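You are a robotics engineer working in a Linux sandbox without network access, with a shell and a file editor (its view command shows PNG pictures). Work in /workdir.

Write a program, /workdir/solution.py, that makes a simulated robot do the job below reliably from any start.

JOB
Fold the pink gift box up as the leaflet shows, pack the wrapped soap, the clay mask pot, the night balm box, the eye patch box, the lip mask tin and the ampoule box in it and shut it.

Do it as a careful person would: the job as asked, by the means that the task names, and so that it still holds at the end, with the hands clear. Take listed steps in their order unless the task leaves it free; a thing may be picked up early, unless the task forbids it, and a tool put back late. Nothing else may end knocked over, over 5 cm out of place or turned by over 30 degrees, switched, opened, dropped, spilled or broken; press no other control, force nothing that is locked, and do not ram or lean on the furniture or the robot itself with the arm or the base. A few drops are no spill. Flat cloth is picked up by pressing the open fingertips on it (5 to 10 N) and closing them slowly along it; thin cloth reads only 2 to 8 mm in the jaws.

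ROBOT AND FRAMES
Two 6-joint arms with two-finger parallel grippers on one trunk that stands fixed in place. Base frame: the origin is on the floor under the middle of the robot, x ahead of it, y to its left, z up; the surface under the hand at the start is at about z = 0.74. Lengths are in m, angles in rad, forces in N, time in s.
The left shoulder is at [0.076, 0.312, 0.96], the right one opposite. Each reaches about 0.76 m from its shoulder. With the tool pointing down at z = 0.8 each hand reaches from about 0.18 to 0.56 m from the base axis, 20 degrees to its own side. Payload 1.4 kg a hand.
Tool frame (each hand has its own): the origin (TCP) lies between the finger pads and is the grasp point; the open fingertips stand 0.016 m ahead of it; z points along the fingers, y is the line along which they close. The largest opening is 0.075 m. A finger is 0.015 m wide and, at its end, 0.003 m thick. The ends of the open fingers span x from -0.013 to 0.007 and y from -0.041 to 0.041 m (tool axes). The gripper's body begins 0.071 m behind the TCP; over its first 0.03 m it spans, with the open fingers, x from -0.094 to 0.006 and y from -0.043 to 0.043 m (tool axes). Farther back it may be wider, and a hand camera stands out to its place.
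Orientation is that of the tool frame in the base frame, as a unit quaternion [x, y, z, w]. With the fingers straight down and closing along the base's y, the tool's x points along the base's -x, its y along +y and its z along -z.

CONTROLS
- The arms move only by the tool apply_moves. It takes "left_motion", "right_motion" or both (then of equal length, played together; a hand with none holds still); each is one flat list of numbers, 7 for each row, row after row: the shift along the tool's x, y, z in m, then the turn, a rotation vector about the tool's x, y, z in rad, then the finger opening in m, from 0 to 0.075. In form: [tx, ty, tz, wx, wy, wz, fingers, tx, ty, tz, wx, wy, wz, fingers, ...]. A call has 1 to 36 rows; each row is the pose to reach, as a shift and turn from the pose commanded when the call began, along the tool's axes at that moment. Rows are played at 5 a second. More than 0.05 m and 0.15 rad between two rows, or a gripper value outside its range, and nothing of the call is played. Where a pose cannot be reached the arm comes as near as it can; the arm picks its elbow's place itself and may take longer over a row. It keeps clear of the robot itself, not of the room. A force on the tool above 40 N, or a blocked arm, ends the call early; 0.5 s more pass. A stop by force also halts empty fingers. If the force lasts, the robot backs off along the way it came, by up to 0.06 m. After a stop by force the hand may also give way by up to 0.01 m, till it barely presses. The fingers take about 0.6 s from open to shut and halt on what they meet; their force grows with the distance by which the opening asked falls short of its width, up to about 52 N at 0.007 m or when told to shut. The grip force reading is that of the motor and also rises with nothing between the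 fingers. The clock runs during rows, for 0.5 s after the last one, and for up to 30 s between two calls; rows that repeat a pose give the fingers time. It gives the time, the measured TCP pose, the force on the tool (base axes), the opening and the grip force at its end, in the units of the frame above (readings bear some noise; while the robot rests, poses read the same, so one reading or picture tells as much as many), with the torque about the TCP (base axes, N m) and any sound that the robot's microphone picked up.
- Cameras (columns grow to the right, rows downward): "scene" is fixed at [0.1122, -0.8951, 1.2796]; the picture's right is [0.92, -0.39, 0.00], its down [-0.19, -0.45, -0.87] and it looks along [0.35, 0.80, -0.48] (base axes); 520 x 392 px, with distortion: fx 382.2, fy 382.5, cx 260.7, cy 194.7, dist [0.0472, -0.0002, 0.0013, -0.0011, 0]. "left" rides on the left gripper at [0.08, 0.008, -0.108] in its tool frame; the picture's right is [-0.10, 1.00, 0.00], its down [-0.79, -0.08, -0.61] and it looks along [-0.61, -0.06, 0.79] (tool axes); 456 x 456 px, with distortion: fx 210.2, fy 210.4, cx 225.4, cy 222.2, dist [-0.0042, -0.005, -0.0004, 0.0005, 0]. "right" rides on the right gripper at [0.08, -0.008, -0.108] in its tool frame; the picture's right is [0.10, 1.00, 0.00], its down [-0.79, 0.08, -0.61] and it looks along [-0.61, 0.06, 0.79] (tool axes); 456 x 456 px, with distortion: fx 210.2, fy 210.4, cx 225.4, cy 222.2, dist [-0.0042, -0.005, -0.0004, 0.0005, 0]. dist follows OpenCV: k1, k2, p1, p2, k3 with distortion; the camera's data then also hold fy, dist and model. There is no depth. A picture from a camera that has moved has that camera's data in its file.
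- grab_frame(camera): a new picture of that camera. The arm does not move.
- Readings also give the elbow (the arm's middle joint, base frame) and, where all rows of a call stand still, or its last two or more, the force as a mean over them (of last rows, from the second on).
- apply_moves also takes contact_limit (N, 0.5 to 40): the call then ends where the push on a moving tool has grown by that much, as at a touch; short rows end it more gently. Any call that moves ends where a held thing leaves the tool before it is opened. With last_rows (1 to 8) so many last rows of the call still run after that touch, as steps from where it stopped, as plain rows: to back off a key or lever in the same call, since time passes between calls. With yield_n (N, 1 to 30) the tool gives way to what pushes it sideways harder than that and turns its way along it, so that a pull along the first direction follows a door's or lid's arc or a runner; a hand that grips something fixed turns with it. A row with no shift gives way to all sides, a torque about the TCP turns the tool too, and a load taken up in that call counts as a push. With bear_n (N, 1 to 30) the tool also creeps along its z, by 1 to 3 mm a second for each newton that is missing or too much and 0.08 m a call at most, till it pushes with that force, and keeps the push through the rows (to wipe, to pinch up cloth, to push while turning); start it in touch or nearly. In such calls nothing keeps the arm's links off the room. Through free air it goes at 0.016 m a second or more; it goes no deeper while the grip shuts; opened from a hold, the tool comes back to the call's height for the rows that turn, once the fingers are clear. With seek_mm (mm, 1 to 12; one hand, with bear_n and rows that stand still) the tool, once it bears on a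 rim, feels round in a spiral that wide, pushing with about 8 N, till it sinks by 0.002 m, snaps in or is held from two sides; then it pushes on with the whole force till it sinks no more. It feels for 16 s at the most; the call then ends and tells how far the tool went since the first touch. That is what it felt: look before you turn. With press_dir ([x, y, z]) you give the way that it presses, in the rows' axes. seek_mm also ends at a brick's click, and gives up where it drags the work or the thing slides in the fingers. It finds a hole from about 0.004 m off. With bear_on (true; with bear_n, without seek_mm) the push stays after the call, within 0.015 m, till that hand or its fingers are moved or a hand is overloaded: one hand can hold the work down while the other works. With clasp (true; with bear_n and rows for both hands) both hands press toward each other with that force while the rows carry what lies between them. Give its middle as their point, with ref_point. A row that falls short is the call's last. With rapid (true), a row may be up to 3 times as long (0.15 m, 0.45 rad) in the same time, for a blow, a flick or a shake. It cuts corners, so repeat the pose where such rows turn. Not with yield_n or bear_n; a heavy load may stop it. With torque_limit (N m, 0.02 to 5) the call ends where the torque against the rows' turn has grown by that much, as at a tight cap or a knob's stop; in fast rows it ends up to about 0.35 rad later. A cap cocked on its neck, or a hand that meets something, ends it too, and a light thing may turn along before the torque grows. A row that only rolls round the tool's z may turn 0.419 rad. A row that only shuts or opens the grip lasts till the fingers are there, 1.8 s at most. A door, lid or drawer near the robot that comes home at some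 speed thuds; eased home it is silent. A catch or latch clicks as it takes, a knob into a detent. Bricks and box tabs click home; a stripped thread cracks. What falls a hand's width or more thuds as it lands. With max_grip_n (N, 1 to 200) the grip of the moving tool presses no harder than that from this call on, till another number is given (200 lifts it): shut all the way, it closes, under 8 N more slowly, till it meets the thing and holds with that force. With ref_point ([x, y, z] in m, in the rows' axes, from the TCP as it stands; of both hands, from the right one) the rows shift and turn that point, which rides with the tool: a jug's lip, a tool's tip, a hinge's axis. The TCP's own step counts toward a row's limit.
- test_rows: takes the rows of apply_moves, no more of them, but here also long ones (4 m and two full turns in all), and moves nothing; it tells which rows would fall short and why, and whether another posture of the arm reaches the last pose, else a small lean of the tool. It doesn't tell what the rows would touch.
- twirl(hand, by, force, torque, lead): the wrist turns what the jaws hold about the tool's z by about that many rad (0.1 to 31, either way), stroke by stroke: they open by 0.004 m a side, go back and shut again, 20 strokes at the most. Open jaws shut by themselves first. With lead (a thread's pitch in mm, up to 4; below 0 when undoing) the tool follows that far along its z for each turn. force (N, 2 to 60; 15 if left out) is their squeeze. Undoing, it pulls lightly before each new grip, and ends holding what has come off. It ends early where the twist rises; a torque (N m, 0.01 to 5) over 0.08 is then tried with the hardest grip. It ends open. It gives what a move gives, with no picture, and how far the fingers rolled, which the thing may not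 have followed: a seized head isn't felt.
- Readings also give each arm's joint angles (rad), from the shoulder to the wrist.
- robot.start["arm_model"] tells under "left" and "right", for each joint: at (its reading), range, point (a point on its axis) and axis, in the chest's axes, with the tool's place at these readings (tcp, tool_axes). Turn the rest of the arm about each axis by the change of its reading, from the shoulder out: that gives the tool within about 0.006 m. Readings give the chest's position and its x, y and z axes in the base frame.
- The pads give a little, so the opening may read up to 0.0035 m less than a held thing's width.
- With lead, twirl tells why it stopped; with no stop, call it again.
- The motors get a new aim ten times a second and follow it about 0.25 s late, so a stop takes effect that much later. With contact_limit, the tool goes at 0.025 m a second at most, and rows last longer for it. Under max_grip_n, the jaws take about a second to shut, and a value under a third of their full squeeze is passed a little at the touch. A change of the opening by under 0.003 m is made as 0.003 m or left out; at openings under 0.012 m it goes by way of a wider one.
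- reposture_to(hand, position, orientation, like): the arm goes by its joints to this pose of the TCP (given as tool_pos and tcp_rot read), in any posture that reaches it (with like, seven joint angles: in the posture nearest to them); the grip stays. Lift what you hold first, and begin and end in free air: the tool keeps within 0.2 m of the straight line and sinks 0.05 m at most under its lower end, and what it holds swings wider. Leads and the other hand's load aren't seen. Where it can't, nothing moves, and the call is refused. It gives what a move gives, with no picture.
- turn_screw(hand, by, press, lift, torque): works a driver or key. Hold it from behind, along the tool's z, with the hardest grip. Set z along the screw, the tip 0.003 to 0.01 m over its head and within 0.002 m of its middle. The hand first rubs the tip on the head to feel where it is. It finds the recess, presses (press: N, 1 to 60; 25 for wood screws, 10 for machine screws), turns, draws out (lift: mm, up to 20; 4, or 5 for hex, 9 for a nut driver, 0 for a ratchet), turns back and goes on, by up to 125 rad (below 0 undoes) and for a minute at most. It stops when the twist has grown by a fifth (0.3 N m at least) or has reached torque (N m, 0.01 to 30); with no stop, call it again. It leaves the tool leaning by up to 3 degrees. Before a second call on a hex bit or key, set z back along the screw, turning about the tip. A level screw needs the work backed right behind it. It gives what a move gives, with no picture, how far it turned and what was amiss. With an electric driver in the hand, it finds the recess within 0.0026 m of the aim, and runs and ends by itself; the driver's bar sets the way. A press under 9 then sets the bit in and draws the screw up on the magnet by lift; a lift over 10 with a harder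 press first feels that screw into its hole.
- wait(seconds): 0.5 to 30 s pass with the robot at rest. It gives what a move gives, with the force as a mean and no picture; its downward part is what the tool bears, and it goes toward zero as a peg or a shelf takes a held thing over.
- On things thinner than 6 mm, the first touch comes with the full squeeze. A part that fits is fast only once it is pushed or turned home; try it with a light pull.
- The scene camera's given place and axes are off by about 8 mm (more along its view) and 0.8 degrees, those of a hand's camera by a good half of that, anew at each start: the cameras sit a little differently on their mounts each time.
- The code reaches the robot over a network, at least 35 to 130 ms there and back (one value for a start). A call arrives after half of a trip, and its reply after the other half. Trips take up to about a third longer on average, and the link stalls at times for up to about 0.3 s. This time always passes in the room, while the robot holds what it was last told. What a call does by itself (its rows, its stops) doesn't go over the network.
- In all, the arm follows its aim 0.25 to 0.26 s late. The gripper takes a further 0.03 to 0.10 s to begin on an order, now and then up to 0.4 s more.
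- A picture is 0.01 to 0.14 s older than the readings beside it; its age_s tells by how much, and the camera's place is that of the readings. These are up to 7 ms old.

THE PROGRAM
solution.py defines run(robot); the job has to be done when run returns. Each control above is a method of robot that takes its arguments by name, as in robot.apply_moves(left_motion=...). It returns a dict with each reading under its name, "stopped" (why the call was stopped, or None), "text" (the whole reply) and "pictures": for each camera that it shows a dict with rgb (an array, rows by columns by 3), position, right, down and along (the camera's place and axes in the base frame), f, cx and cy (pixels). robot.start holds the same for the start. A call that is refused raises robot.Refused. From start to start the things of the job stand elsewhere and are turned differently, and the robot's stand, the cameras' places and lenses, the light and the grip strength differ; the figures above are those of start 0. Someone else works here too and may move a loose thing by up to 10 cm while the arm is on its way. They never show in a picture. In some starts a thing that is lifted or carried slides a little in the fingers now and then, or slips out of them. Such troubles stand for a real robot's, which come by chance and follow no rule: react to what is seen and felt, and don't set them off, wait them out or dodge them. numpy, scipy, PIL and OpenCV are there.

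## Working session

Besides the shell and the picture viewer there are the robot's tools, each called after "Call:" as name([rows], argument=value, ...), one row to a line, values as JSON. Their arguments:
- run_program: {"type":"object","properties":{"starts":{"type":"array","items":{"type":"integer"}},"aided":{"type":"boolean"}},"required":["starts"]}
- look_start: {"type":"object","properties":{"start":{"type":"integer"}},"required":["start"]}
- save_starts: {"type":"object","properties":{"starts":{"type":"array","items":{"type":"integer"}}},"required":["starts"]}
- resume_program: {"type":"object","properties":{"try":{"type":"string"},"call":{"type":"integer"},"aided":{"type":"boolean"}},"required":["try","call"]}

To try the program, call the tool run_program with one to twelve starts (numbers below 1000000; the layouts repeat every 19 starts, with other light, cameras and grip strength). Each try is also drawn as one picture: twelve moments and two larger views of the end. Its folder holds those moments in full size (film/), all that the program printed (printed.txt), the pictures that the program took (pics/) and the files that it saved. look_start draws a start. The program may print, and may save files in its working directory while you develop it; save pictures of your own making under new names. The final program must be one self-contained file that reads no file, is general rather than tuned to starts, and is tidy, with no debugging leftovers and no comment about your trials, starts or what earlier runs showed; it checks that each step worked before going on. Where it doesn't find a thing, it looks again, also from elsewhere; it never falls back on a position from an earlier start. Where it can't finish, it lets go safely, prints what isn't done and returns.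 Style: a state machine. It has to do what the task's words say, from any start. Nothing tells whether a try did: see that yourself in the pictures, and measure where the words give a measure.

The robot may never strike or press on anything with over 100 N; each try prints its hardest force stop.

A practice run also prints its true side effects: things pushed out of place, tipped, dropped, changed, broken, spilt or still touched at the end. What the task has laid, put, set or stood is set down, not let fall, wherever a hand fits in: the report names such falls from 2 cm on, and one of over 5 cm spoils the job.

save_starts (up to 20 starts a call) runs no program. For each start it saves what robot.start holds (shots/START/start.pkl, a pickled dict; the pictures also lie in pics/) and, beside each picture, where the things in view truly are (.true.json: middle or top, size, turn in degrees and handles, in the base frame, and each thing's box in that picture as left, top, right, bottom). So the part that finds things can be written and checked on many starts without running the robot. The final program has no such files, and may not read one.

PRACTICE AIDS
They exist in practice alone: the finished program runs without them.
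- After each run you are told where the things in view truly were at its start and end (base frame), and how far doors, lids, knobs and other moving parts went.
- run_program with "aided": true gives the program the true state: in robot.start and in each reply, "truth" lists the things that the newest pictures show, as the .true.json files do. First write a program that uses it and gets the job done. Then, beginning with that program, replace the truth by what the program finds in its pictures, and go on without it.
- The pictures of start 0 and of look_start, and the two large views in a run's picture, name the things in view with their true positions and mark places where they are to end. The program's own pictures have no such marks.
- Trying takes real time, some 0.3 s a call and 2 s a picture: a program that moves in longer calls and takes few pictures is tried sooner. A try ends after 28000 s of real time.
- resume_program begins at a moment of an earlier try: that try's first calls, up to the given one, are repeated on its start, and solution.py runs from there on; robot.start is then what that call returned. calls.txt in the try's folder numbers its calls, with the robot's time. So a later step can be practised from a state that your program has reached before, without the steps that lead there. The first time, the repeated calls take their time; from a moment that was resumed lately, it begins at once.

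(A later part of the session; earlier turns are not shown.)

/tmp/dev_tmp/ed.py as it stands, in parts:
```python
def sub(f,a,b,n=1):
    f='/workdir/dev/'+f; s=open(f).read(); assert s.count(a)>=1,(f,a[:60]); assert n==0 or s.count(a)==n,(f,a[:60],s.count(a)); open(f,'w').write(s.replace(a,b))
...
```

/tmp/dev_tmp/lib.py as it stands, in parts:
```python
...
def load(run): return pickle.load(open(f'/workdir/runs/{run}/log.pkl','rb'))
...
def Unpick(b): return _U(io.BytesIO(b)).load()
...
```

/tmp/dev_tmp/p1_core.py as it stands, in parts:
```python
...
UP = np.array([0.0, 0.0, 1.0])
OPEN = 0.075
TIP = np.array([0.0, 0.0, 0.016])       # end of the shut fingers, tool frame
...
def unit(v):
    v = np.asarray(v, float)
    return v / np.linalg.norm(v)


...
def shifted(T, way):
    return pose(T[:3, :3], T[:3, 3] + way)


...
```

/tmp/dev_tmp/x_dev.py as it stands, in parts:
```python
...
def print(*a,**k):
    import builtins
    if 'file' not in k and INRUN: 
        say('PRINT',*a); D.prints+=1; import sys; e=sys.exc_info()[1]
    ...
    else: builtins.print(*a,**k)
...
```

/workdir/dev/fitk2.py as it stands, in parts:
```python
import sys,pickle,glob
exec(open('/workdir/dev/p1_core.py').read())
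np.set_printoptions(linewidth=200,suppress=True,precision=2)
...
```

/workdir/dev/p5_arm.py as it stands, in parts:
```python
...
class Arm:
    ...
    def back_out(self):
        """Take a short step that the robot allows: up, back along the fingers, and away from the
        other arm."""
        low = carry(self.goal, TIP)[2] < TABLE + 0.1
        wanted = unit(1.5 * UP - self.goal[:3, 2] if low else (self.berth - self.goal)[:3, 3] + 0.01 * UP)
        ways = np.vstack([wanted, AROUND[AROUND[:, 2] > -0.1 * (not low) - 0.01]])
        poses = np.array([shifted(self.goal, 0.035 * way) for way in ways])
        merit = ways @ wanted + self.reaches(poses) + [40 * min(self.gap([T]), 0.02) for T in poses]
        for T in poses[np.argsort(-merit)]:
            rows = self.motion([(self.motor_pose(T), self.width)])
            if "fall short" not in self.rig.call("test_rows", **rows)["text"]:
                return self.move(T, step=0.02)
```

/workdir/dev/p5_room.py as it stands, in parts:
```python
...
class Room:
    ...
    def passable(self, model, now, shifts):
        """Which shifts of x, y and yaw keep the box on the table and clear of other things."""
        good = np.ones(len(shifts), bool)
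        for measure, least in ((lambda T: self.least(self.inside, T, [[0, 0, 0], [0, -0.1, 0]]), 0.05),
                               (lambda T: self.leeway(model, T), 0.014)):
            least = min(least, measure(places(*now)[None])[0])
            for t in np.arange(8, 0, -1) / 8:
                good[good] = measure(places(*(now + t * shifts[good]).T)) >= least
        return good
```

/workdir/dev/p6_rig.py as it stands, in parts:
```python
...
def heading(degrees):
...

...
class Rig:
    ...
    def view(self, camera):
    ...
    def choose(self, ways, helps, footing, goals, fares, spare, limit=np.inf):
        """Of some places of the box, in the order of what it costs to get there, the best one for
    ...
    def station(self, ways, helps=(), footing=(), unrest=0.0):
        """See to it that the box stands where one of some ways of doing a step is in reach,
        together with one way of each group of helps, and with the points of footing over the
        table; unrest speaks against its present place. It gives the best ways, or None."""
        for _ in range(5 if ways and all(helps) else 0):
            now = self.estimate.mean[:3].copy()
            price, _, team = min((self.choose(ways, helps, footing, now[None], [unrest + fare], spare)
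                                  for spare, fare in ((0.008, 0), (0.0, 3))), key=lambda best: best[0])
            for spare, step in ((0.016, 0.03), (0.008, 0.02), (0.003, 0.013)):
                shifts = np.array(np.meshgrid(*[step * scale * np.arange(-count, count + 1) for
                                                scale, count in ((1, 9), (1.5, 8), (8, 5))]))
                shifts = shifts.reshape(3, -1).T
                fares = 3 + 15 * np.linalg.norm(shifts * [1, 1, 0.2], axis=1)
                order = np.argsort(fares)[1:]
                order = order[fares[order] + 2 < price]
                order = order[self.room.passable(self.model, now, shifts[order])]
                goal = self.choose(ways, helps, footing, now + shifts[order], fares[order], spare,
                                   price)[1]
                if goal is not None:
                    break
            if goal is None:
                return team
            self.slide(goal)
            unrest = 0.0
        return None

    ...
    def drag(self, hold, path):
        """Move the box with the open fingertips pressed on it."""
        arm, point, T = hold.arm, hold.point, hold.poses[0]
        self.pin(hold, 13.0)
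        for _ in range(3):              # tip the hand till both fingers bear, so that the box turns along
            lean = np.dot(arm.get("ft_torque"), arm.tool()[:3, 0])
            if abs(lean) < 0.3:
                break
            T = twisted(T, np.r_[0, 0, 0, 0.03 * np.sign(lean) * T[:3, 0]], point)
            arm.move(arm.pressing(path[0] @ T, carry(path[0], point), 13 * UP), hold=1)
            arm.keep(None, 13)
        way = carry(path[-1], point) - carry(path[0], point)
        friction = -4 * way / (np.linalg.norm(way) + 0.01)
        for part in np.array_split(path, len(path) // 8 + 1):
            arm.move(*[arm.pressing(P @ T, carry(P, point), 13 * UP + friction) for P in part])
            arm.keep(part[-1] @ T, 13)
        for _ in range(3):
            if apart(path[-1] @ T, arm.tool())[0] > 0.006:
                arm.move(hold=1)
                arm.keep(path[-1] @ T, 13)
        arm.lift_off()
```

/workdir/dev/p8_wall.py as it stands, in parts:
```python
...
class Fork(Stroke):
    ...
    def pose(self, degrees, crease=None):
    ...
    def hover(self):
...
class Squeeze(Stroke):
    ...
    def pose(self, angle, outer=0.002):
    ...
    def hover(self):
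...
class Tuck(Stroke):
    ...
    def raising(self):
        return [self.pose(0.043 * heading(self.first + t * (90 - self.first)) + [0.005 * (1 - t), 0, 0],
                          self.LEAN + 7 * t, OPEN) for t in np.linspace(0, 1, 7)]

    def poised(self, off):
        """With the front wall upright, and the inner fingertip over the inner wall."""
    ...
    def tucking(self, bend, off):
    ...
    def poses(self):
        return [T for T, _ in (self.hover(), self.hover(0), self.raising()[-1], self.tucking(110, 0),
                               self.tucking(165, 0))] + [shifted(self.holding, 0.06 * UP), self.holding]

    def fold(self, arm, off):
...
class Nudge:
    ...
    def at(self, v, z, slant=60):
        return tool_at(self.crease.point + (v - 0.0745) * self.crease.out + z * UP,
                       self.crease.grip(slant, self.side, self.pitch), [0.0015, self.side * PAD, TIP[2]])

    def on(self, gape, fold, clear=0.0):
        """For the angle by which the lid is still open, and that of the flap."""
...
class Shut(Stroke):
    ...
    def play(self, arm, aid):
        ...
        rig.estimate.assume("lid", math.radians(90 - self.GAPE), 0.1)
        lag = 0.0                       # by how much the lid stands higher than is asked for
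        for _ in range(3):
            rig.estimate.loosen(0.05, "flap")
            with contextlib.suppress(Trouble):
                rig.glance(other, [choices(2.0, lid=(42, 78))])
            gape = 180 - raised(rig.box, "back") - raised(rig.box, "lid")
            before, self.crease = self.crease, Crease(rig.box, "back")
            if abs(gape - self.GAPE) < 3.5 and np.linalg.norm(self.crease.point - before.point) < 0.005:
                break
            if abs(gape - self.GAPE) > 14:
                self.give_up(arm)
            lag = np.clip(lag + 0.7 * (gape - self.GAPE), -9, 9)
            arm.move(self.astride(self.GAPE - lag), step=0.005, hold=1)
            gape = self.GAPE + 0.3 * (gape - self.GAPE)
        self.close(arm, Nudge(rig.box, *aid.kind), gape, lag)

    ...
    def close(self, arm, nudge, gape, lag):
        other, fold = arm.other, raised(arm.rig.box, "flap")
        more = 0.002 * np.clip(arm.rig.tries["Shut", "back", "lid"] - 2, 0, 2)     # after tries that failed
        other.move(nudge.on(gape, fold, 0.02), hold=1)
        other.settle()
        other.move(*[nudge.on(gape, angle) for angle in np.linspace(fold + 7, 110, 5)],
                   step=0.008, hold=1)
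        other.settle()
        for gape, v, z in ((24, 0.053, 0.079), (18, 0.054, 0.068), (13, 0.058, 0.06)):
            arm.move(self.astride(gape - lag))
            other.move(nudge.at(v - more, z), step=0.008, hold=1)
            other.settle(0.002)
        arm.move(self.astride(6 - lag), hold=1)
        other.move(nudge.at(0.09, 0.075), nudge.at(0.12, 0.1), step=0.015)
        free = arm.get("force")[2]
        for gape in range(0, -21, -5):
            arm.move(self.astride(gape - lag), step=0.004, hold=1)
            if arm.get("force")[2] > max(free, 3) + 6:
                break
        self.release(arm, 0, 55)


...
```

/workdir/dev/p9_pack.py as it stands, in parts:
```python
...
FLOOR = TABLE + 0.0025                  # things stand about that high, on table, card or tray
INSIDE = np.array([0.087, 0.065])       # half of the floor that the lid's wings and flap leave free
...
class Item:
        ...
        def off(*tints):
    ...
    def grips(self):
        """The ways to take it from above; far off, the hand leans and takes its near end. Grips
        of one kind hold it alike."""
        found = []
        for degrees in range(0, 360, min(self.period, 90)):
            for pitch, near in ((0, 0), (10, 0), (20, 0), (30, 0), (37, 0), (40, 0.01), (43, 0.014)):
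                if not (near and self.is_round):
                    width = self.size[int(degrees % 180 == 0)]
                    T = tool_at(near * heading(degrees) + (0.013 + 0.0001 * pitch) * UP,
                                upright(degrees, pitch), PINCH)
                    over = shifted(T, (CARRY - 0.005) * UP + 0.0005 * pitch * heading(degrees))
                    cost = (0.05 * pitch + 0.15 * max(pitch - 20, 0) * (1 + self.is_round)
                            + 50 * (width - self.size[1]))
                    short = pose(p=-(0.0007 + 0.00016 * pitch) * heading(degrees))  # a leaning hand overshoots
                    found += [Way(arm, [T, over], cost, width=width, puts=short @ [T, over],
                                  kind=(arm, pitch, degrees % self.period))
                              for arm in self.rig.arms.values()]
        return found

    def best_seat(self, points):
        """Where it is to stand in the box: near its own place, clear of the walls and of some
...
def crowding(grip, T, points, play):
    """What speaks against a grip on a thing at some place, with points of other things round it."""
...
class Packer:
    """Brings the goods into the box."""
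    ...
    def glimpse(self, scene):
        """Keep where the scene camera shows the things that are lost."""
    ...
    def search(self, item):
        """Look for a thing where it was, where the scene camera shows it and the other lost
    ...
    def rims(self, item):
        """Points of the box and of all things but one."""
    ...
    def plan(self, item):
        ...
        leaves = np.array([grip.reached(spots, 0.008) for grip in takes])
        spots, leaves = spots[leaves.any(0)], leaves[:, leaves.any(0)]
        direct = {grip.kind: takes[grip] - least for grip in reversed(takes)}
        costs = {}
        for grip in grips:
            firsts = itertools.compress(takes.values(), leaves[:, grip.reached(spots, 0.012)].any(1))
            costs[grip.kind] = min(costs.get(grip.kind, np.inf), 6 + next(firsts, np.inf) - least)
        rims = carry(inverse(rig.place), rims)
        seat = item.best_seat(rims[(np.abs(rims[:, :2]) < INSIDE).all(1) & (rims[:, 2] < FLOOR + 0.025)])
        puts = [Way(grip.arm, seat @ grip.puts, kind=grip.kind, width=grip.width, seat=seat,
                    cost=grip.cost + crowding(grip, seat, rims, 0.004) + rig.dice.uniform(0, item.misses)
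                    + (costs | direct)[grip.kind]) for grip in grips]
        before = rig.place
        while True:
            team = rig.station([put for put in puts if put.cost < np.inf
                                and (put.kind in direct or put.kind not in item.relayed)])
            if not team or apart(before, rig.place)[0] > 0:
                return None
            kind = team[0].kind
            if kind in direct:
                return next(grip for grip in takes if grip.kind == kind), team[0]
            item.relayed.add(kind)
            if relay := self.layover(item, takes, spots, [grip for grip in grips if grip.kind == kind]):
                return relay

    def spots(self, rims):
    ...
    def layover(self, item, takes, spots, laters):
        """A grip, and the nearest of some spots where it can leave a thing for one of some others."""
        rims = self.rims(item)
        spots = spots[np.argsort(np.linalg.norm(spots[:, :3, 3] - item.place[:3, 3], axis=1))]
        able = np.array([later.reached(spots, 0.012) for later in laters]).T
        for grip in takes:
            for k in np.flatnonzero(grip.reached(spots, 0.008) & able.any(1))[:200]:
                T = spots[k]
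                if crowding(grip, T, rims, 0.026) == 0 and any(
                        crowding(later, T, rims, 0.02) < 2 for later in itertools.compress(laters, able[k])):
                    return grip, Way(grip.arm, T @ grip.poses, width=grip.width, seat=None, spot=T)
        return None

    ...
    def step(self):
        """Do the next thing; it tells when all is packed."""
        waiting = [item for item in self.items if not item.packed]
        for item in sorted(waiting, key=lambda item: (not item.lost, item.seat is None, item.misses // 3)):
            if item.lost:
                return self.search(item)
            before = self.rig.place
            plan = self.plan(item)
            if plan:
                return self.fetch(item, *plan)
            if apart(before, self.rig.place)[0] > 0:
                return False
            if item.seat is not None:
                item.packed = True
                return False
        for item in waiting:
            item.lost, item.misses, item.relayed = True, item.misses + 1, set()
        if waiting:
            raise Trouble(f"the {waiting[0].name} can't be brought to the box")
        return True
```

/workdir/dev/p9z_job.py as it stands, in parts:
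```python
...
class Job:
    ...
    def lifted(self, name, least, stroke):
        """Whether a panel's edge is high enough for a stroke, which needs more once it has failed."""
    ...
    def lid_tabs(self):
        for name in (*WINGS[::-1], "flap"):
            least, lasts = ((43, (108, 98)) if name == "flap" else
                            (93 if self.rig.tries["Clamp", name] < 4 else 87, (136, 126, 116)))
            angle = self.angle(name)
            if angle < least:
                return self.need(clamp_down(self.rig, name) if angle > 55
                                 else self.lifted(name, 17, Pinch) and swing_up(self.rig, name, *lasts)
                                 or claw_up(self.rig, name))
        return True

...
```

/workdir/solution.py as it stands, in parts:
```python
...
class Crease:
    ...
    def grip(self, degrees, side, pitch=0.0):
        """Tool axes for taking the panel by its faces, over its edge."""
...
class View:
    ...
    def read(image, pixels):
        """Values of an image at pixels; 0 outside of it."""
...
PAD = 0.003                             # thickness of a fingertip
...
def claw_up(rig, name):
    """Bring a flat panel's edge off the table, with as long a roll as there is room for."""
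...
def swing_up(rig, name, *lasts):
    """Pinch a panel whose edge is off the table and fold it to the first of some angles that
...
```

```bash
cd /workdir; cat > /tmp/ed2.py <<'E'
exec(open('/workdir/dev/ed.py').read())
s=open('/workdir/dev/p1_core.py').read()
open('/workdir/dev/p1_core.py','w').write('''"""Folds the pink gift box up, packs the six goods in it and shuts it.

A model of the blank with its creases is fitted to the pictures after every stroke; the same fit
learns how the arms and the cameras are off. Job, at the end of the file, is the state machine: it
picks the next stroke by the angles that were last seen. Where the hands can't reach a stroke, the
box is first slid to a place where they can.
"""
'''+s)
sub('p5_arm.py','''        wanted = unit(1.5 * UP - self.goal[:3, 2] if low else (self.berth - self.goal)[:3, 3] + 0.01 * UP)
''','''        wanted = unit(1.5 * UP - self.goal[:3, 2] if low
                      else (self.berth - self.goal)[:3, 3] + 0.01 * UP)
''')
sub('p5_room.py','''        good = np.ones(len(shifts), bool)
        for measure, least in ((lambda T: self.least(self.inside, T, [[0, 0, 0], [0, -0.1, 0]]), 0.05),
''','''        good, middles = np.ones(len(shifts), bool), [[0, 0, 0], [0, -0.1, 0]]
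        for measure, least in ((lambda T: self.least(self.inside, T, middles), 0.05),
''')
sub('p6_rig.py','''            price, _, team = min((self.choose(ways, helps, footing, now[None], [unrest + fare], spare)
                                  for spare, fare in ((0.008, 0), (0.0, 3))), key=lambda best: best[0])
''','''            stays = [self.choose(ways, helps, footing, now[None], [unrest + fare], spare)
                     for spare, fare in ((0.008, 0), (0.0, 3))]
            price, _, team = min(stays, key=lambda best: best[0])
''')
sub('p6_rig.py','''        for _ in range(3):              # tip the hand till both fingers bear, so that the box turns along
''','''        for _ in range(3):              # the box turns along only where both fingers bear
''')
sub('p8_wall.py','''        return [self.pose(0.043 * heading(self.first + t * (90 - self.first)) + [0.005 * (1 - t), 0, 0],
                          self.LEAN + 7 * t, OPEN) for t in np.linspace(0, 1, 7)]
''','''        return [self.pose(0.043 * heading(self.first + t * (90 - self.first))
                          + [0.005 * (1 - t), 0, 0], self.LEAN + 7 * t, OPEN)
                for t in np.linspace(0, 1, 7)]
''')
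sub('p8_wall.py','''        return [T for T, _ in (self.hover(), self.hover(0), self.raising()[-1], self.tucking(110, 0),
                               self.tucking(165, 0))] + [shifted(self.holding, 0.06 * UP), self.holding]
''','''        rows = (self.hover(), self.hover(0), self.raising()[-1], self.tucking(110, 0),
                self.tucking(165, 0))
        return [T for T, _ in rows] + [shifted(self.holding, 0.06 * UP), self.holding]
''')
sub('p8_wall.py','''                       self.crease.grip(slant, self.side, self.pitch), [0.0015, self.side * PAD, TIP[2]])
''','''                       self.crease.grip(slant, self.side, self.pitch),
                       [0.0015, self.side * PAD, TIP[2]])
''')
sub('p8_wall.py','''            if abs(gape - self.GAPE) < 3.5 and np.linalg.norm(self.crease.point - before.point) < 0.005:
''','''            if abs(gape - self.GAPE) < 3.5 and math.dist(self.crease.point, before.point) < 0.005:
''')
sub('p8_wall.py','''        more = 0.002 * np.clip(arm.rig.tries["Shut", "back", "lid"] - 2, 0, 2)     # after tries that failed
''','''        more = 0.002 * np.clip(arm.rig.tries["Shut", "back", "lid"] - 2, 0, 2)  # deeper at a retry
''')
sub('p9_pack.py','''                    short = pose(p=-(0.0007 + 0.00016 * pitch) * heading(degrees))  # a leaning hand overshoots
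''','''                    # a leaning hand sets things down a little beyond its aim
                    short = pose(p=-(0.0007 + 0.00016 * pitch) * heading(degrees))
''')
sub('p9_pack.py','''        seat = item.best_seat(rims[(np.abs(rims[:, :2]) < INSIDE).all(1) & (rims[:, 2] < FLOOR + 0.025)])
''','''        seat = item.best_seat(rims[(np.abs(rims) < [*INSIDE, FLOOR + 0.025]).all(1)])
''')
sub('p9_pack.py','''                    cost=grip.cost + crowding(grip, seat, rims, 0.004) + rig.dice.uniform(0, item.misses)
                    + (costs | direct)[grip.kind]) for grip in grips]
''','''                    cost=grip.cost + crowding(grip, seat, rims, 0.004) + (costs | direct)[grip.kind]
                    + rig.dice.uniform(0, item.misses)) for grip in grips]
''')
sub('p9_pack.py','''            if relay := self.layover(item, takes, spots, [grip for grip in grips if grip.kind == kind]):
                return relay
''','''            relay = self.layover(item, takes, spots, [grip for grip in grips if grip.kind == kind])
            if relay:
                return relay
''')
sub('p9_pack.py','''                        crowding(later, T, rims, 0.02) < 2 for later in itertools.compress(laters, able[k])):
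''','''                        crowding(later, T, rims, 0.02) < 2
                        for later in itertools.compress(laters, able[k])):
''')
sub('p9_pack.py','''        for item in sorted(waiting, key=lambda item: (not item.lost, item.seat is None, item.misses // 3)):
''','''        for item in sorted(waiting,
                           key=lambda item: (not item.lost, item.seat is None, item.misses // 3)):
''')
sub('p9z_job.py','''                                 else self.lifted(name, 17, Pinch) and swing_up(self.rig, name, *lasts)
                                 or claw_up(self.rig, name))
''','''                                 else self.lifted(name, 17, Pinch)
                                 and swing_up(self.rig, name, *lasts) or claw_up(self.rig, name))
''')
E
python3 /tmp/ed2.py; cat > dev/tidy.sh <<'E'
#!/bin/bash
cd /workdir; cat dev/p[1-9]*_*.py > solution.py; python3 -m py_compile solution.py
E
chmod +x dev/tidy.sh; dev/tidy.sh; python3 /tmp/dry.py "[3]" | cut -c1-100; python3 /tmp/dryp.py "[15]"; cat > /tmp/t.py <<'E'
exec(open('/workdir/dev/lib.py').read())
L=load('080_start56'); n=sorted(n for n in L if 'state' in L[n])[1]; k=min(j for j in L if j>0 and 'scene' in L[j]['pics'])
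job=Unpick(L[n]['state']); rig=job.rig; rig.reading=L[k]['last']; rig.picture=lambda c: L[k]['pics'][c]
P=Packer(rig); t=time.time(); P.glimpse(rig.view('scene')); print(time.time()-t,{i.name:T[:2,3] for i,T in P.hints.items()})
rig.reach=lambda arm,T,*a: print('reach',T[:3,3]); rig.withdraw=lambda: None
P.behold=lambda arm,item,p: print('behold',arm.hand,p) or True
t=time.time(); P.search(P.items[0]); print(time.time()-t)
E
python3 /tmp/t.py; mkdir -p bak_081; cp dev/p*.py dev/x_dev.py bak_081/
```

```text
3 39,-29,19 Cl0 Scr2/37 Cl0 Scr3/31 | >42,-24,6 For3/25 >39,-29,6 For3/25 For2/48 Sqr1/42 For2/52 Sq
15 50,-22,-5 lipl0@44,2 lipr0(0) eyel0@40,8 eyer0(0) clal30@50,-4 clar0(1) wral30@46,0 wrar0(0) nigl43@50,-4 nigr0(1) ampl43@50,-4 ampr0(0) 17s
0.4603242874145508 {'lip mask tin': array([0.388, 0.057]), 'eye patch box': array([0.403, 0.141]), 'wrapped soap': array([0.482, 0.123]), 'ampoule box': array([0.555, 0.106])}
reach [0.444 0.137 0.896]
behold left [0.444 0.113 0.74 ]
0.49376559257507324
```

Call:
run_program(starts=[66,67,68,69,70,71,72,73,74,75,76,77], aided=false)

```text
start 66: the program ran to its end; ended at 1532 s after 965 calls; force stops 0; side effects: none; picture: runs/081_start66/film.png
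truly, at the start (base frame, m): pink gift box middle [0.409, -0.27, 0.741], turned 173.0 degrees; wrapped soap middle [0.524, 0.125, 0.755], turned -103.0 degrees; pink gift box inside top [0.409, -0.272, 0.742], turned 173.0 degrees; clay mask pot middle [0.512, 0.036, 0.755], turned -86.0 degrees; night balm box middle [0.591, 0.025, 0.755], turned -104.0 degrees; eye patch box middle [0.445, 0.136, 0.754], turned -94.0 degrees; lip mask tin middle [0.433, 0.047, 0.753], turned -107.0 degrees; ampoule box middle [0.604, 0.114, 0.753], turned -95.0 degrees; pink gift box right front ear middle [0.3, -0.156, 0.741], turned to -0.0 degrees (shut 90.0, open 0.0); pink gift box right side middle [0.288, -0.256, 0.741], turned to 0.0 degrees (shut 90.0, open 0.0); pink gift box inner wall middle [0.427, -0.114, 0.741], turned to 0.0 degrees (shut 90.0, open 0.0); pink gift box wall top middle [0.424, -0.142, 0.741], turned to -0.0 degrees (shut 90.0, open 0.0); pink gift box front wall middle [0.421, -0.17, 0.741], turned to -0.0 degrees (shut 90.0, open 0.0); goods tray middle [0.518, 0.08, 0.747], turned -98.0 degrees; pink gift box right back ear middle [0.277, -0.356, 0.741], turned to 0.0 degrees (shut 90.0, open 0.0); pink gift box left front ear middle [0.542, -0.184, 0.741], turned to -0.0 degrees (shut 90.0, open 0.0)
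truly, at the end (base frame, m): pink gift box middle [0.379, -0.099, 0.741], turned 168.0 degrees; pink gift box back wall middle [0.363, -0.172, 0.767], turned to 87.8 degrees (shut 90.0, open 0.0); pink gift box lid middle [0.378, -0.104, 0.79], turned to 94.4 degrees (shut 90.0, open 0.0); pink gift box right lid wing middle [0.288, -0.081, 0.77], turned to 89.3 degrees (shut 90.0, open 0.0); pink gift box right side middle [0.285, -0.078, 0.767], turned to 90.6 degrees (shut 90.0, open 0.0); pink gift box left side middle [0.472, -0.119, 0.767], turned to 91.5 degrees (shut 90.0, open 0.0); pink gift box wall top middle [0.394, -0.028, 0.793], turned to 87.7 degrees (shut 90.0, open 0.0); pink gift box lid flap middle [0.393, -0.034, 0.765], turned to 85.5 degrees (shut 90.0, open 0.0); pink gift box inner wall middle [0.394, -0.03, 0.768], turned to 91.5 degrees (shut 90.0, open 0.0); pink gift box front wall middle [0.395, -0.025, 0.767], turned to 89.5 degrees (shut 90.0, open 0.0); goods tray middle [0.518, 0.08, 0.747], turned -98.0 degrees
truly, parts that move: pink gift box right front ear turns from 90 (shut) to 0 (open) degrees: -0 at the start, -39.2 to 142.9 on the way, 89.6 at the end; pink gift box right side turns from 90 (shut) to 0 (open) degrees: 0 at the start, 0 to 156.9 on the way, 90.6 at the end; pink gift box inner wall turns from 90 (shut) to 0 (open) degrees: 0 at the start, 0 to 156.4 on the way, 91.5 at the end; pink gift box wall top turns from 90 (shut) to 0 (open) degrees: -0 at the start, -0.9 to 89.7 on the way, 87.7 at the end; pink gift box front wall turns from 90 (shut) to 0 (open) degrees: -0 at the start, -2.2 to 91.1 on the way, 89.5 at the end; pink gift box right back ear turns from 90 (shut) to 0 (open) degrees: 0 at the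 start, -39.6 to 172 on the way, 89.9 at the end; pink gift box left front ear turns from 90 (shut) to 0 (open) degrees: -0 at the start, -22.3 to 145.2 on the way, 89.6 at the end; pink gift box back wall turns from 90 (shut) to 0 (open) degrees: -0 at the start, -1.8 to 90.6 on the way, 87.8 at the end
pack the goods: the left hand was stopped: stopped in row 5 (left hand): the held thing left the tool; the commanded pose is now the measured one
The box is packed and shut.

start 67: the program ran to its end; ended at 1607 s after 1030 calls; force stops 0; side effects: none; picture: runs/081_start67/film.png
truly, at the start (base frame, m): pink gift box middle [0.427, -0.233, 0.741], turned 166.0 degrees; wrapped soap middle [0.551, 0.161, 0.755], turned -92.0 degrees; pink gift box inside top [0.427, -0.234, 0.742], turned 166.0 degrees; clay mask pot middle [0.556, 0.071, 0.755], turned -75.0 degrees; night balm box middle [0.636, 0.075, 0.755], turned -93.0 degrees; eye patch box middle [0.472, 0.157, 0.754], turned -83.0 degrees; lip mask tin middle [0.476, 0.067, 0.753], turned -96.0 degrees; ampoule box middle [0.631, 0.165, 0.753], turned -84.0 degrees; pink gift box right front ear middle [0.334, -0.105, 0.741], turned to -0.0 degrees (shut 90.0, open 0.0); pink gift box right side middle [0.309, -0.203, 0.741], turned to -0.0 degrees (shut 90.0, open 0.0); pink gift box front wall middle [0.452, -0.135, 0.741], turned to -0.0 degrees (shut 90.0, open 0.0); pink gift box wall top middle [0.459, -0.108, 0.741], turned to -0.0 degrees (shut 90.0, open 0.0); pink gift box right back ear middle [0.285, -0.301, 0.741], turned to 0.0 degrees (shut 90.0, open 0.0); pink gift box inner wall middle [0.466, -0.081, 0.741], turned to -0.0 degrees (shut 90.0, open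 0.0); pink gift box back wall middle [0.403, -0.331, 0.741], turned to -0.0 degrees (shut 90.0, open 0.0); pink gift box left front ear middle [0.57, -0.164, 0.741], turned to -0.0 degrees (shut 90.0, open 0.0)
truly, at the end (base frame, m): pink gift box middle [0.413, -0.115, 0.741], turned 164.0 degrees; wrapped soap middle [0.352, -0.134, 0.753], turned -105.0 degrees; clay mask pot middle [0.364, -0.072, 0.753], turned -45.0 degrees; night balm box middle [0.472, -0.102, 0.753], turned 165.0 degrees; lip mask tin middle [0.415, -0.086, 0.751], turned -68.0 degrees; pink gift box right back ear middle [0.329, -0.166, 0.766], turned to 90.8 degrees (shut 90.0, open 0.0); pink gift box back wall middle [0.393, -0.187, 0.767], turned to 89.7 degrees (shut 90.0, open 0.0); pink gift box lid middle [0.412, -0.119, 0.79], turned to 92.8 degrees (shut 90.0, open 0.0); pink gift box right lid wing middle [0.326, -0.092, 0.77], turned to 96.5 degrees (shut 90.0, open 0.0); pink gift box right side middle [0.322, -0.089, 0.767], turned to 91.4 degrees (shut 90.0, open 0.0); pink gift box left side middle [0.506, -0.141, 0.767], turned to 89.4 degrees (shut 90.0, open 0.0); pink gift box wall top middle [0.433, -0.045, 0.793], turned to 86.7 degrees (shut 90.0, open 0.0); pink gift box lid flap middle [0.432, -0.05, 0.765], turned to 87.4 degrees (shut 90.0, open 0.0); pink gift box inner wall middle [0.432, -0.048, 0.768], turned to 92.5 degrees (shut 90.0, open 0.0); pink gift box front wall middle [0.434, -0.043, 0.767], turned to 89.5 degrees (shut 90.0, open 0.0); goods tray middle [0.554, 0.116, 0.747], turned -87.0 degrees
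truly, parts that move: pink gift box right front ear turns from 90 (shut) to 0 (open) degrees: -0 at the start, -37.5 to 143.3 on the way, 89.6 at the end; pink gift box right side turns from 90 (shut) to 0 (open) degrees: -0 at the start, -0 to 156.3 on the way, 91.4 at the end; pink gift box front wall turns from 90 (shut) to 0 (open) degrees: -0 at the start, -1.4 to 90.7 on the way, 89.5 at the end; pink gift box wall top turns from 90 (shut) to 0 (open) degrees: -0 at the start, -1.5 to 88.8 on the way, 86.7 at the end; pink gift box right back ear turns from 90 (shut) to 0 (open) degrees: 0 at the start, -37.9 to 172 on the way, 90.8 at the end; pink gift box inner wall turns from 90 (shut) to 0 (open) degrees: -0 at the start, -0 to 156.4 on the way, 92.5 at the end; pink gift box back wall turns from 90 (shut) to 0 (open) degrees: -0 at the start, -1.7 to 90.5 on the way, 89.7 at the end; pink gift box left front ear turns from 90 (shut) to 0 (open) degrees: -0 at the start, -32.8 to 142.5 on the way, 89.6 at the end
The box is packed and shut.

start 68: the program ran to its end; ended at 1517 s after 943 calls; force stops 0; side effects: none; picture: runs/081_start68/film.png
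truly, at the start (base frame, m): pink gift box middle [0.401, -0.216, 0.741], turned -167.0 degrees; wrapped soap middle [0.509, 0.158, 0.755], turned -96.0 degrees; pink gift box inside top [0.401, -0.217, 0.742], turned -167.0 degrees; clay mask pot middle [0.508, 0.068, 0.755], turned -79.0 degrees; night balm box middle [0.588, 0.068, 0.755], turned -97.0 degrees; eye patch box middle [0.429, 0.159, 0.754], turned -87.0 degrees; lip mask tin middle [0.428, 0.069, 0.753], turned -100.0 degrees; ampoule box middle [0.589, 0.158, 0.753], turned -88.0 degrees; pink gift box right front ear middle [0.26, -0.144, 0.741], turned to -0.0 degrees (shut 90.0, open 0.0); pink gift box inner wall middle [0.366, -0.063, 0.741], turned to 0.0 degrees (shut 90.0, open 0.0); pink gift box wall top middle [0.373, -0.09, 0.741], turned to -0.0 degrees (shut 90.0, open 0.0); pink gift box front wall middle [0.379, -0.118, 0.741], turned to -0.0 degrees (shut 90.0, open 0.0); pink gift box right side middle [0.282, -0.243, 0.741], turned to 0.0 degrees (shut 90.0, open 0.0); goods tray middle [0.509, 0.113, 0.747], turned -91.0 degrees; pink gift box left front ear middle [0.497, -0.09, 0.741], turned to -0.0 degrees (shut 90.0, open 0.0); pink gift box right back ear middle [0.304, -0.34, 0.741], turned to 0.0 degrees (shut 90.0, open 0.0)
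truly, at the end (base frame, m): pink gift box middle [0.413, -0.084, 0.741], turned 172.0 degrees; pink gift box back wall middle [0.403, -0.159, 0.767], turned to 88.2 degrees (shut 90.0, open 0.0); pink gift box right lid wing middle [0.322, -0.074, 0.771], turned to 93.1 degrees (shut 90.0, open 0.0); pink gift box right side middle [0.318, -0.072, 0.767], turned to 89.7 degrees (shut 90.0, open 0.0); pink gift box lid middle [0.412, -0.089, 0.791], turned to 93.5 degrees (shut 90.0, open 0.0); goods tray middle [0.509, 0.113, 0.747], turned -91.0 degrees; pink gift box left side middle [0.509, -0.097, 0.767], turned to 89.5 degrees (shut 90.0, open 0.0); pink gift box wall top middle [0.423, -0.012, 0.793], turned to 88.0 degrees (shut 90.0, open 0.0); pink gift box lid flap middle [0.422, -0.018, 0.767], turned to 86.5 degrees (shut 90.0, open 0.0); pink gift box inner wall middle [0.422, -0.015, 0.768], turned to 91.2 degrees (shut 90.0, open 0.0); pink gift box front wall middle [0.423, -0.01, 0.767], turned to 89.5 degrees (shut 90.0, open 0.0)
truly, parts that move: pink gift box right front ear turns from 90 (shut) to 0 (open) degrees: -0 at the start, -49.5 to 141.7 on the way, 89.6 at the end; pink gift box inner wall turns from 90 (shut) to 0 (open) degrees: 0 at the start, 0 to 156.4 on the way, 91.2 at the end; pink gift box wall top turns from 90 (shut) to 0 (open) degrees: -0 at the start, -2.1 to 89.9 on the way, 88 at the end; pink gift box front wall turns from 90 (shut) to 0 (open) degrees: -0 at the start, -1.6 to 91.1 on the way, 89.5 at the end; pink gift box right side turns from 90 (shut) to 0 (open) degrees: 0 at the start, 0 to 156.4 on the way, 89.7 at the end; pink gift box left front ear turns from 90 (shut) to 0 (open) degrees: -0 at the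 start, -35 to 146.4 on the way, 89.6 at the end; pink gift box right back ear turns from 90 (shut) to 0 (open) degrees: 0 at the start, -48.5 to 172 on the way, 94.7 at the end; pink gift box back wall turns from 90 (shut) to 0 (open) degrees: -0 at the start, -1 to 90.6 on the way, 88.2 at the end
fold the ears in: the left hand was stopped: out of reach
The box is packed and shut.

start 69: the program ran to its end; ended at 1477 s after 964 calls; force stops 0; side effects: none; picture: runs/081_start69/film.png
truly, at the start (base frame, m): pink gift box middle [0.396, -0.145, 0.741], turned 174.0 degrees; wrapped soap middle [0.52, 0.223, 0.755], turned -95.0 degrees; pink gift box inside top [0.396, -0.146, 0.742], turned 174.0 degrees; clay mask pot middle [0.52, 0.133, 0.755], turned -78.0 degrees; night balm box middle [0.6, 0.133, 0.755], turned -96.0 degrees; eye patch box middle [0.44, 0.223, 0.754], turned -86.0 degrees; lip mask tin middle [0.44, 0.133, 0.753], turned -99.0 degrees; ampoule box middle [0.6, 0.223, 0.753], turned -87.0 degrees; pink gift box right side middle [0.274, -0.133, 0.741], turned to 0.0 degrees (shut 90.0, open 0.0); pink gift box right front ear middle [0.285, -0.032, 0.741], turned to -0.0 degrees (shut 90.0, open 0.0); pink gift box front wall middle [0.406, -0.045, 0.741], turned to -0.0 degrees (shut 90.0, open 0.0); pink gift box right back ear middle [0.264, -0.232, 0.741], turned to 0.0 degrees (shut 90.0, open 0.0); pink gift box wall top middle [0.409, -0.017, 0.741], turned to -0.0 degrees (shut 90.0, open 0.0); pink gift box inner wall middle [0.412, 0.011, 0.741], turned to -0.0 degrees (shut 90.0, open 0.0); pink gift box back wall middle [0.385, -0.245, 0.741], turned to -0.0 degrees (shut 90.0, open 0.0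); pink gift box right lid wing middle [0.263, -0.334, 0.741], turned to 0.0 degrees (shut 90.0, open 0.0)
truly, at the end (base frame, m): pink gift box middle [0.406, -0.047, 0.741], turned -159.0 degrees; pink gift box right lid wing middle [0.32, -0.083, 0.77], turned to 88.1 degrees (shut 90.0, open 0.0); pink gift box right side middle [0.317, -0.082, 0.767], turned to 90.4 degrees (shut 90.0, open 0.0); pink gift box back wall middle [0.434, -0.117, 0.767], turned to 88.9 degrees (shut 90.0, open 0.0); goods tray middle [0.52, 0.178, 0.747], turned -90.0 degrees; pink gift box lid middle [0.408, -0.051, 0.79], turned to 93.5 degrees (shut 90.0, open 0.0); pink gift box wall top middle [0.38, 0.021, 0.793], turned to 87.6 degrees (shut 90.0, open 0.0); pink gift box front wall middle [0.379, 0.023, 0.767], turned to 89.5 degrees (shut 90.0, open 0.0); pink gift box inner wall middle [0.381, 0.018, 0.768], turned to 91.6 degrees (shut 90.0, open 0.0); pink gift box lid flap middle [0.382, 0.015, 0.765], turned to 86.6 degrees (shut 90.0, open 0.0)
truly, parts that move: pink gift box right side turns from 90 (shut) to 0 (open) degrees: 0 at the start, 0 to 157.4 on the way, 90.4 at the end; pink gift box right front ear turns from 90 (shut) to 0 (open) degrees: -0 at the start, -41.3 to 143.5 on the way, 89.6 at the end; pink gift box front wall turns from 90 (shut) to 0 (open) degrees: -0 at the start, -2.8 to 91.2 on the way, 89.5 at the end; pink gift box right back ear turns from 90 (shut) to 0 (open) degrees: 0 at the start, -41.7 to 172 on the way, 92.9 at the end; pink gift box wall top turns from 90 (shut) to 0 (open) degrees: -0 at the start, -0.2 to 89.5 on the way, 87.6 at the end; pink gift box inner wall turns from 90 (shut) to 0 (open) degrees: -0 at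 the start, -0 to 156.5 on the way, 91.6 at the end; pink gift box back wall turns from 90 (shut) to 0 (open) degrees: -0 at the start, -1.1 to 90.5 on the way, 88.9 at the end; pink gift box right lid wing turns from 90 (shut) to 0 (open) degrees: 0 at the start, 0 to 150.1 on the way, 88.1 at the end
fold the lid's wings and flap: the right hand was stopped: out of reach
The box is packed and shut.

start 70: the program ran to its end; ended at 1391 s after 859 calls; force stops 0; side effects: none; picture: runs/081_start70/film.png
truly, at the start (base frame, m): pink gift box middle [0.437, -0.239, 0.741], turned 166.0 degrees; wrapped soap middle [0.506, 0.166, 0.755], turned -93.0 degrees; pink gift box inside top [0.436, -0.24, 0.742], turned 166.0 degrees; clay mask pot middle [0.509, 0.076, 0.755], turned -76.0 degrees; night balm box middle [0.589, 0.079, 0.755], turned -94.0 degrees; eye patch box middle [0.426, 0.163, 0.754], turned -84.0 degrees; lip mask tin middle [0.429, 0.073, 0.753], turned -97.0 degrees; ampoule box middle [0.586, 0.169, 0.753], turned -85.0 degrees; pink gift box right front ear middle [0.343, -0.111, 0.741], turned to -0.0 degrees (shut 90.0, open 0.0); pink gift box right side middle [0.318, -0.209, 0.741], turned to 0.0 degrees (shut 90.0, open 0.0); pink gift box front wall middle [0.461, -0.141, 0.741], turned to -0.0 degrees (shut 90.0, open 0.0); pink gift box wall top middle [0.468, -0.114, 0.741], turned to -0.0 degrees (shut 90.0, open 0.0); pink gift box inner wall middle [0.475, -0.086, 0.741], turned to -0.0 degrees (shut 90.0, open 0.0); pink gift box right back ear middle [0.294, -0.306, 0.741], turned to 0.0 degrees (shut 90.0, open 0.0); goods tray middle [0.508, 0.121, 0.747], turned -88.0 degrees; pink gift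 box back wall middle [0.412, -0.337, 0.741], turned to -0.0 degrees (shut 90.0, open 0.0)
truly, at the end (base frame, m): pink gift box middle [0.35, -0.097, 0.741], turned 177.0 degrees; pink gift box right back ear middle [0.279, -0.165, 0.767], turned to 90.8 degrees (shut 90.0, open 0.0); pink gift box back wall middle [0.347, -0.172, 0.767], turned to 87.9 degrees (shut 90.0, open 0.0); pink gift box lid middle [0.35, -0.102, 0.791], turned to 93.5 degrees (shut 90.0, open 0.0); pink gift box right lid wing middle [0.261, -0.094, 0.771], turned to 97.6 degrees (shut 90.0, open 0.0); pink gift box right side middle [0.254, -0.092, 0.767], turned to 89.5 degrees (shut 90.0, open 0.0); pink gift box left side middle [0.446, -0.101, 0.767], turned to 91.5 degrees (shut 90.0, open 0.0); pink gift box wall top middle [0.354, -0.024, 0.793], turned to 86.2 degrees (shut 90.0, open 0.0); pink gift box lid flap middle [0.354, -0.03, 0.768], turned to 86.4 degrees (shut 90.0, open 0.0); pink gift box inner wall middle [0.354, -0.027, 0.768], turned to 93.0 degrees (shut 90.0, open 0.0); pink gift box front wall middle [0.354, -0.022, 0.767], turned to 89.5 degrees (shut 90.0, open 0.0); goods tray middle [0.508, 0.121, 0.747], turned -88.0 degrees
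truly, parts that move: pink gift box right front ear turns from 90 (shut) to 0 (open) degrees: -0 at the start, -44.1 to 142.2 on the way, 89.6 at the end; pink gift box right side turns from 90 (shut) to 0 (open) degrees: 0 at the start, 0 to 158.2 on the way, 89.5 at the end; pink gift box front wall turns from 90 (shut) to 0 (open) degrees: -0 at the start, -1.2 to 90.8 on the way, 89.5 at the end; pink gift box wall top turns from 90 (shut) to 0 (open) degrees: -0 at the start, -1.7 to 87.9 on the way, 86.2 at the end; pink gift box inner wall turns from 90 (shut) to 0 (open) degrees: -0 at the start, -0.2 to 156.5 on the way, 93 at the end; pink gift box right back ear turns from 90 (shut) to 0 (open) degrees: 0 at the start, -44.5 to 172 on the way, 90.8 at the end; pink gift box back wall turns from 90 (shut) to 0 (open) degrees: -0 at the start, -1.8 to 90.5 on the way, 87.9 at the end; pink gift box left side turns from 90 (shut) to 0 (open) degrees: 0 at the start, 0 to 155.7 on the way, 91.5 at the end
fold the front wall over: the left hand was stopped: out of reach
The box is packed and shut.

start 71: the program ran to its end; ended at 1441 s after 904 calls; force stops 0; side effects: none; picture: runs/081_start71/film.png
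truly, at the start (base frame, m): pink gift box middle [0.397, -0.091, 0.741], turned -179.0 degrees; wrapped soap middle [0.524, 0.278, 0.755], turned -104.0 degrees; pink gift box inside top [0.397, -0.092, 0.742], turned -179.0 degrees; clay mask pot middle [0.51, 0.189, 0.755], turned -87.0 degrees; night balm box middle [0.589, 0.177, 0.755], turned -105.0 degrees; eye patch box middle [0.445, 0.29, 0.754], turned -95.0 degrees; lip mask tin middle [0.431, 0.201, 0.753], turned -108.0 degrees; ampoule box middle [0.603, 0.266, 0.753], turned -96.0 degrees; pink gift box right side middle [0.275, -0.094, 0.741], turned to 0.0 degrees (shut 90.0, open 0.0); pink gift box right front ear middle [0.273, 0.008, 0.741], turned to -0.0 degrees (shut 90.0, open 0.0); pink gift box front wall middle [0.395, 0.01, 0.741], turned to -0.0 degrees (shut 90.0, open 0.0); pink gift box right back ear middle [0.277, -0.193, 0.741], turned to 0.0 degrees (shut 90.0, open 0.0); pink gift box wall top middle [0.394, 0.038, 0.741], turned to -0.0 degrees (shut 90.0, open 0.0); pink gift box inner wall middle [0.393, 0.066, 0.741], turned to -0.0 degrees (shut 90.0, open 0.0); pink gift box back wall middle [0.399, -0.191, 0.741], turned to -0.0 degrees (shut 90.0, open 0.0); pink gift box right lid wing middle [0.289, -0.295, 0.741], turned to 0.0 degrees (shut 90.0, open 0.0)
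truly, at the end (base frame, m): pink gift box middle [0.35, -0.018, 0.741], turned 179.0 degrees; pink gift box right back ear middle [0.28, -0.089, 0.767], turned to 89.6 degrees (shut 90.0, open 0.0); pink gift box back wall middle [0.348, -0.093, 0.767], turned to 89.4 degrees (shut 90.0, open 0.0); goods tray middle [0.517, 0.233, 0.747], turned -99.0 degrees; pink gift box wall top middle [0.352, 0.054, 0.793], turned to 91.4 degrees (shut 90.0, open 0.0); pink gift box front wall middle [0.352, 0.057, 0.767], turned to 89.5 degrees (shut 90.0, open 0.0); pink gift box inner wall middle [0.352, 0.052, 0.767], turned to 87.8 degrees (shut 90.0, open 0.0); pink gift box lid flap middle [0.352, 0.049, 0.765], turned to 87.1 degrees (shut 90.0, open 0.0); pink gift box lid middle [0.35, -0.022, 0.79], turned to 93.0 degrees (shut 90.0, open 0.0); pink gift box right lid wing middle [0.261, -0.017, 0.77], turned to 99.1 degrees (shut 90.0, open 0.0); pink gift box right side middle [0.254, -0.016, 0.767], turned to 89.4 degrees (shut 90.0, open 0.0); pink gift box left side middle [0.445, -0.02, 0.767], turned to 91.5 degrees (shut 90.0, open 0.0)
truly, parts that move: pink gift box right side turns from 90 (shut) to 0 (open) degrees: 0 at the start, 0 to 160.9 on the way, 89.4 at the end; pink gift box right front ear turns from 90 (shut) to 0 (open) degrees: -0 at the start, -54.2 to 144.5 on the way, 89.6 at the end; pink gift box front wall turns from 90 (shut) to 0 (open) degrees: -0 at the start, -1.6 to 90.5 on the way, 89.5 at the end; pink gift box right back ear turns from 90 (shut) to 0 (open) degrees: 0 at the start, -54.6 to 172 on the way, 89.6 at the end; pink gift box wall top turns from 90 (shut) to 0 (open) degrees: -0 at the start, -1.3 to 93.1 on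 the way, 91.4 at the end; pink gift box inner wall turns from 90 (shut) to 0 (open) degrees: -0 at the start, -0.5 to 156.5 on the way, 87.8 at the end; pink gift box back wall turns from 90 (shut) to 0 (open) degrees: -0 at the start, -1 to 90.5 on the way, 89.4 at the end; pink gift box right lid wing turns from 90 (shut) to 0 (open) degrees: 0 at the start, 0 to 172 on the way, 99.1 at the end
pack the goods: the left hand was stopped: stopped in row 9 (left hand): the held thing left the tool; the commanded pose is now the measured one
The box is packed and shut.

start 72: the program ran to its end; ended at 1577 s after 988 calls; force stops 0; side effects: none; picture: runs/081_start72/film.png
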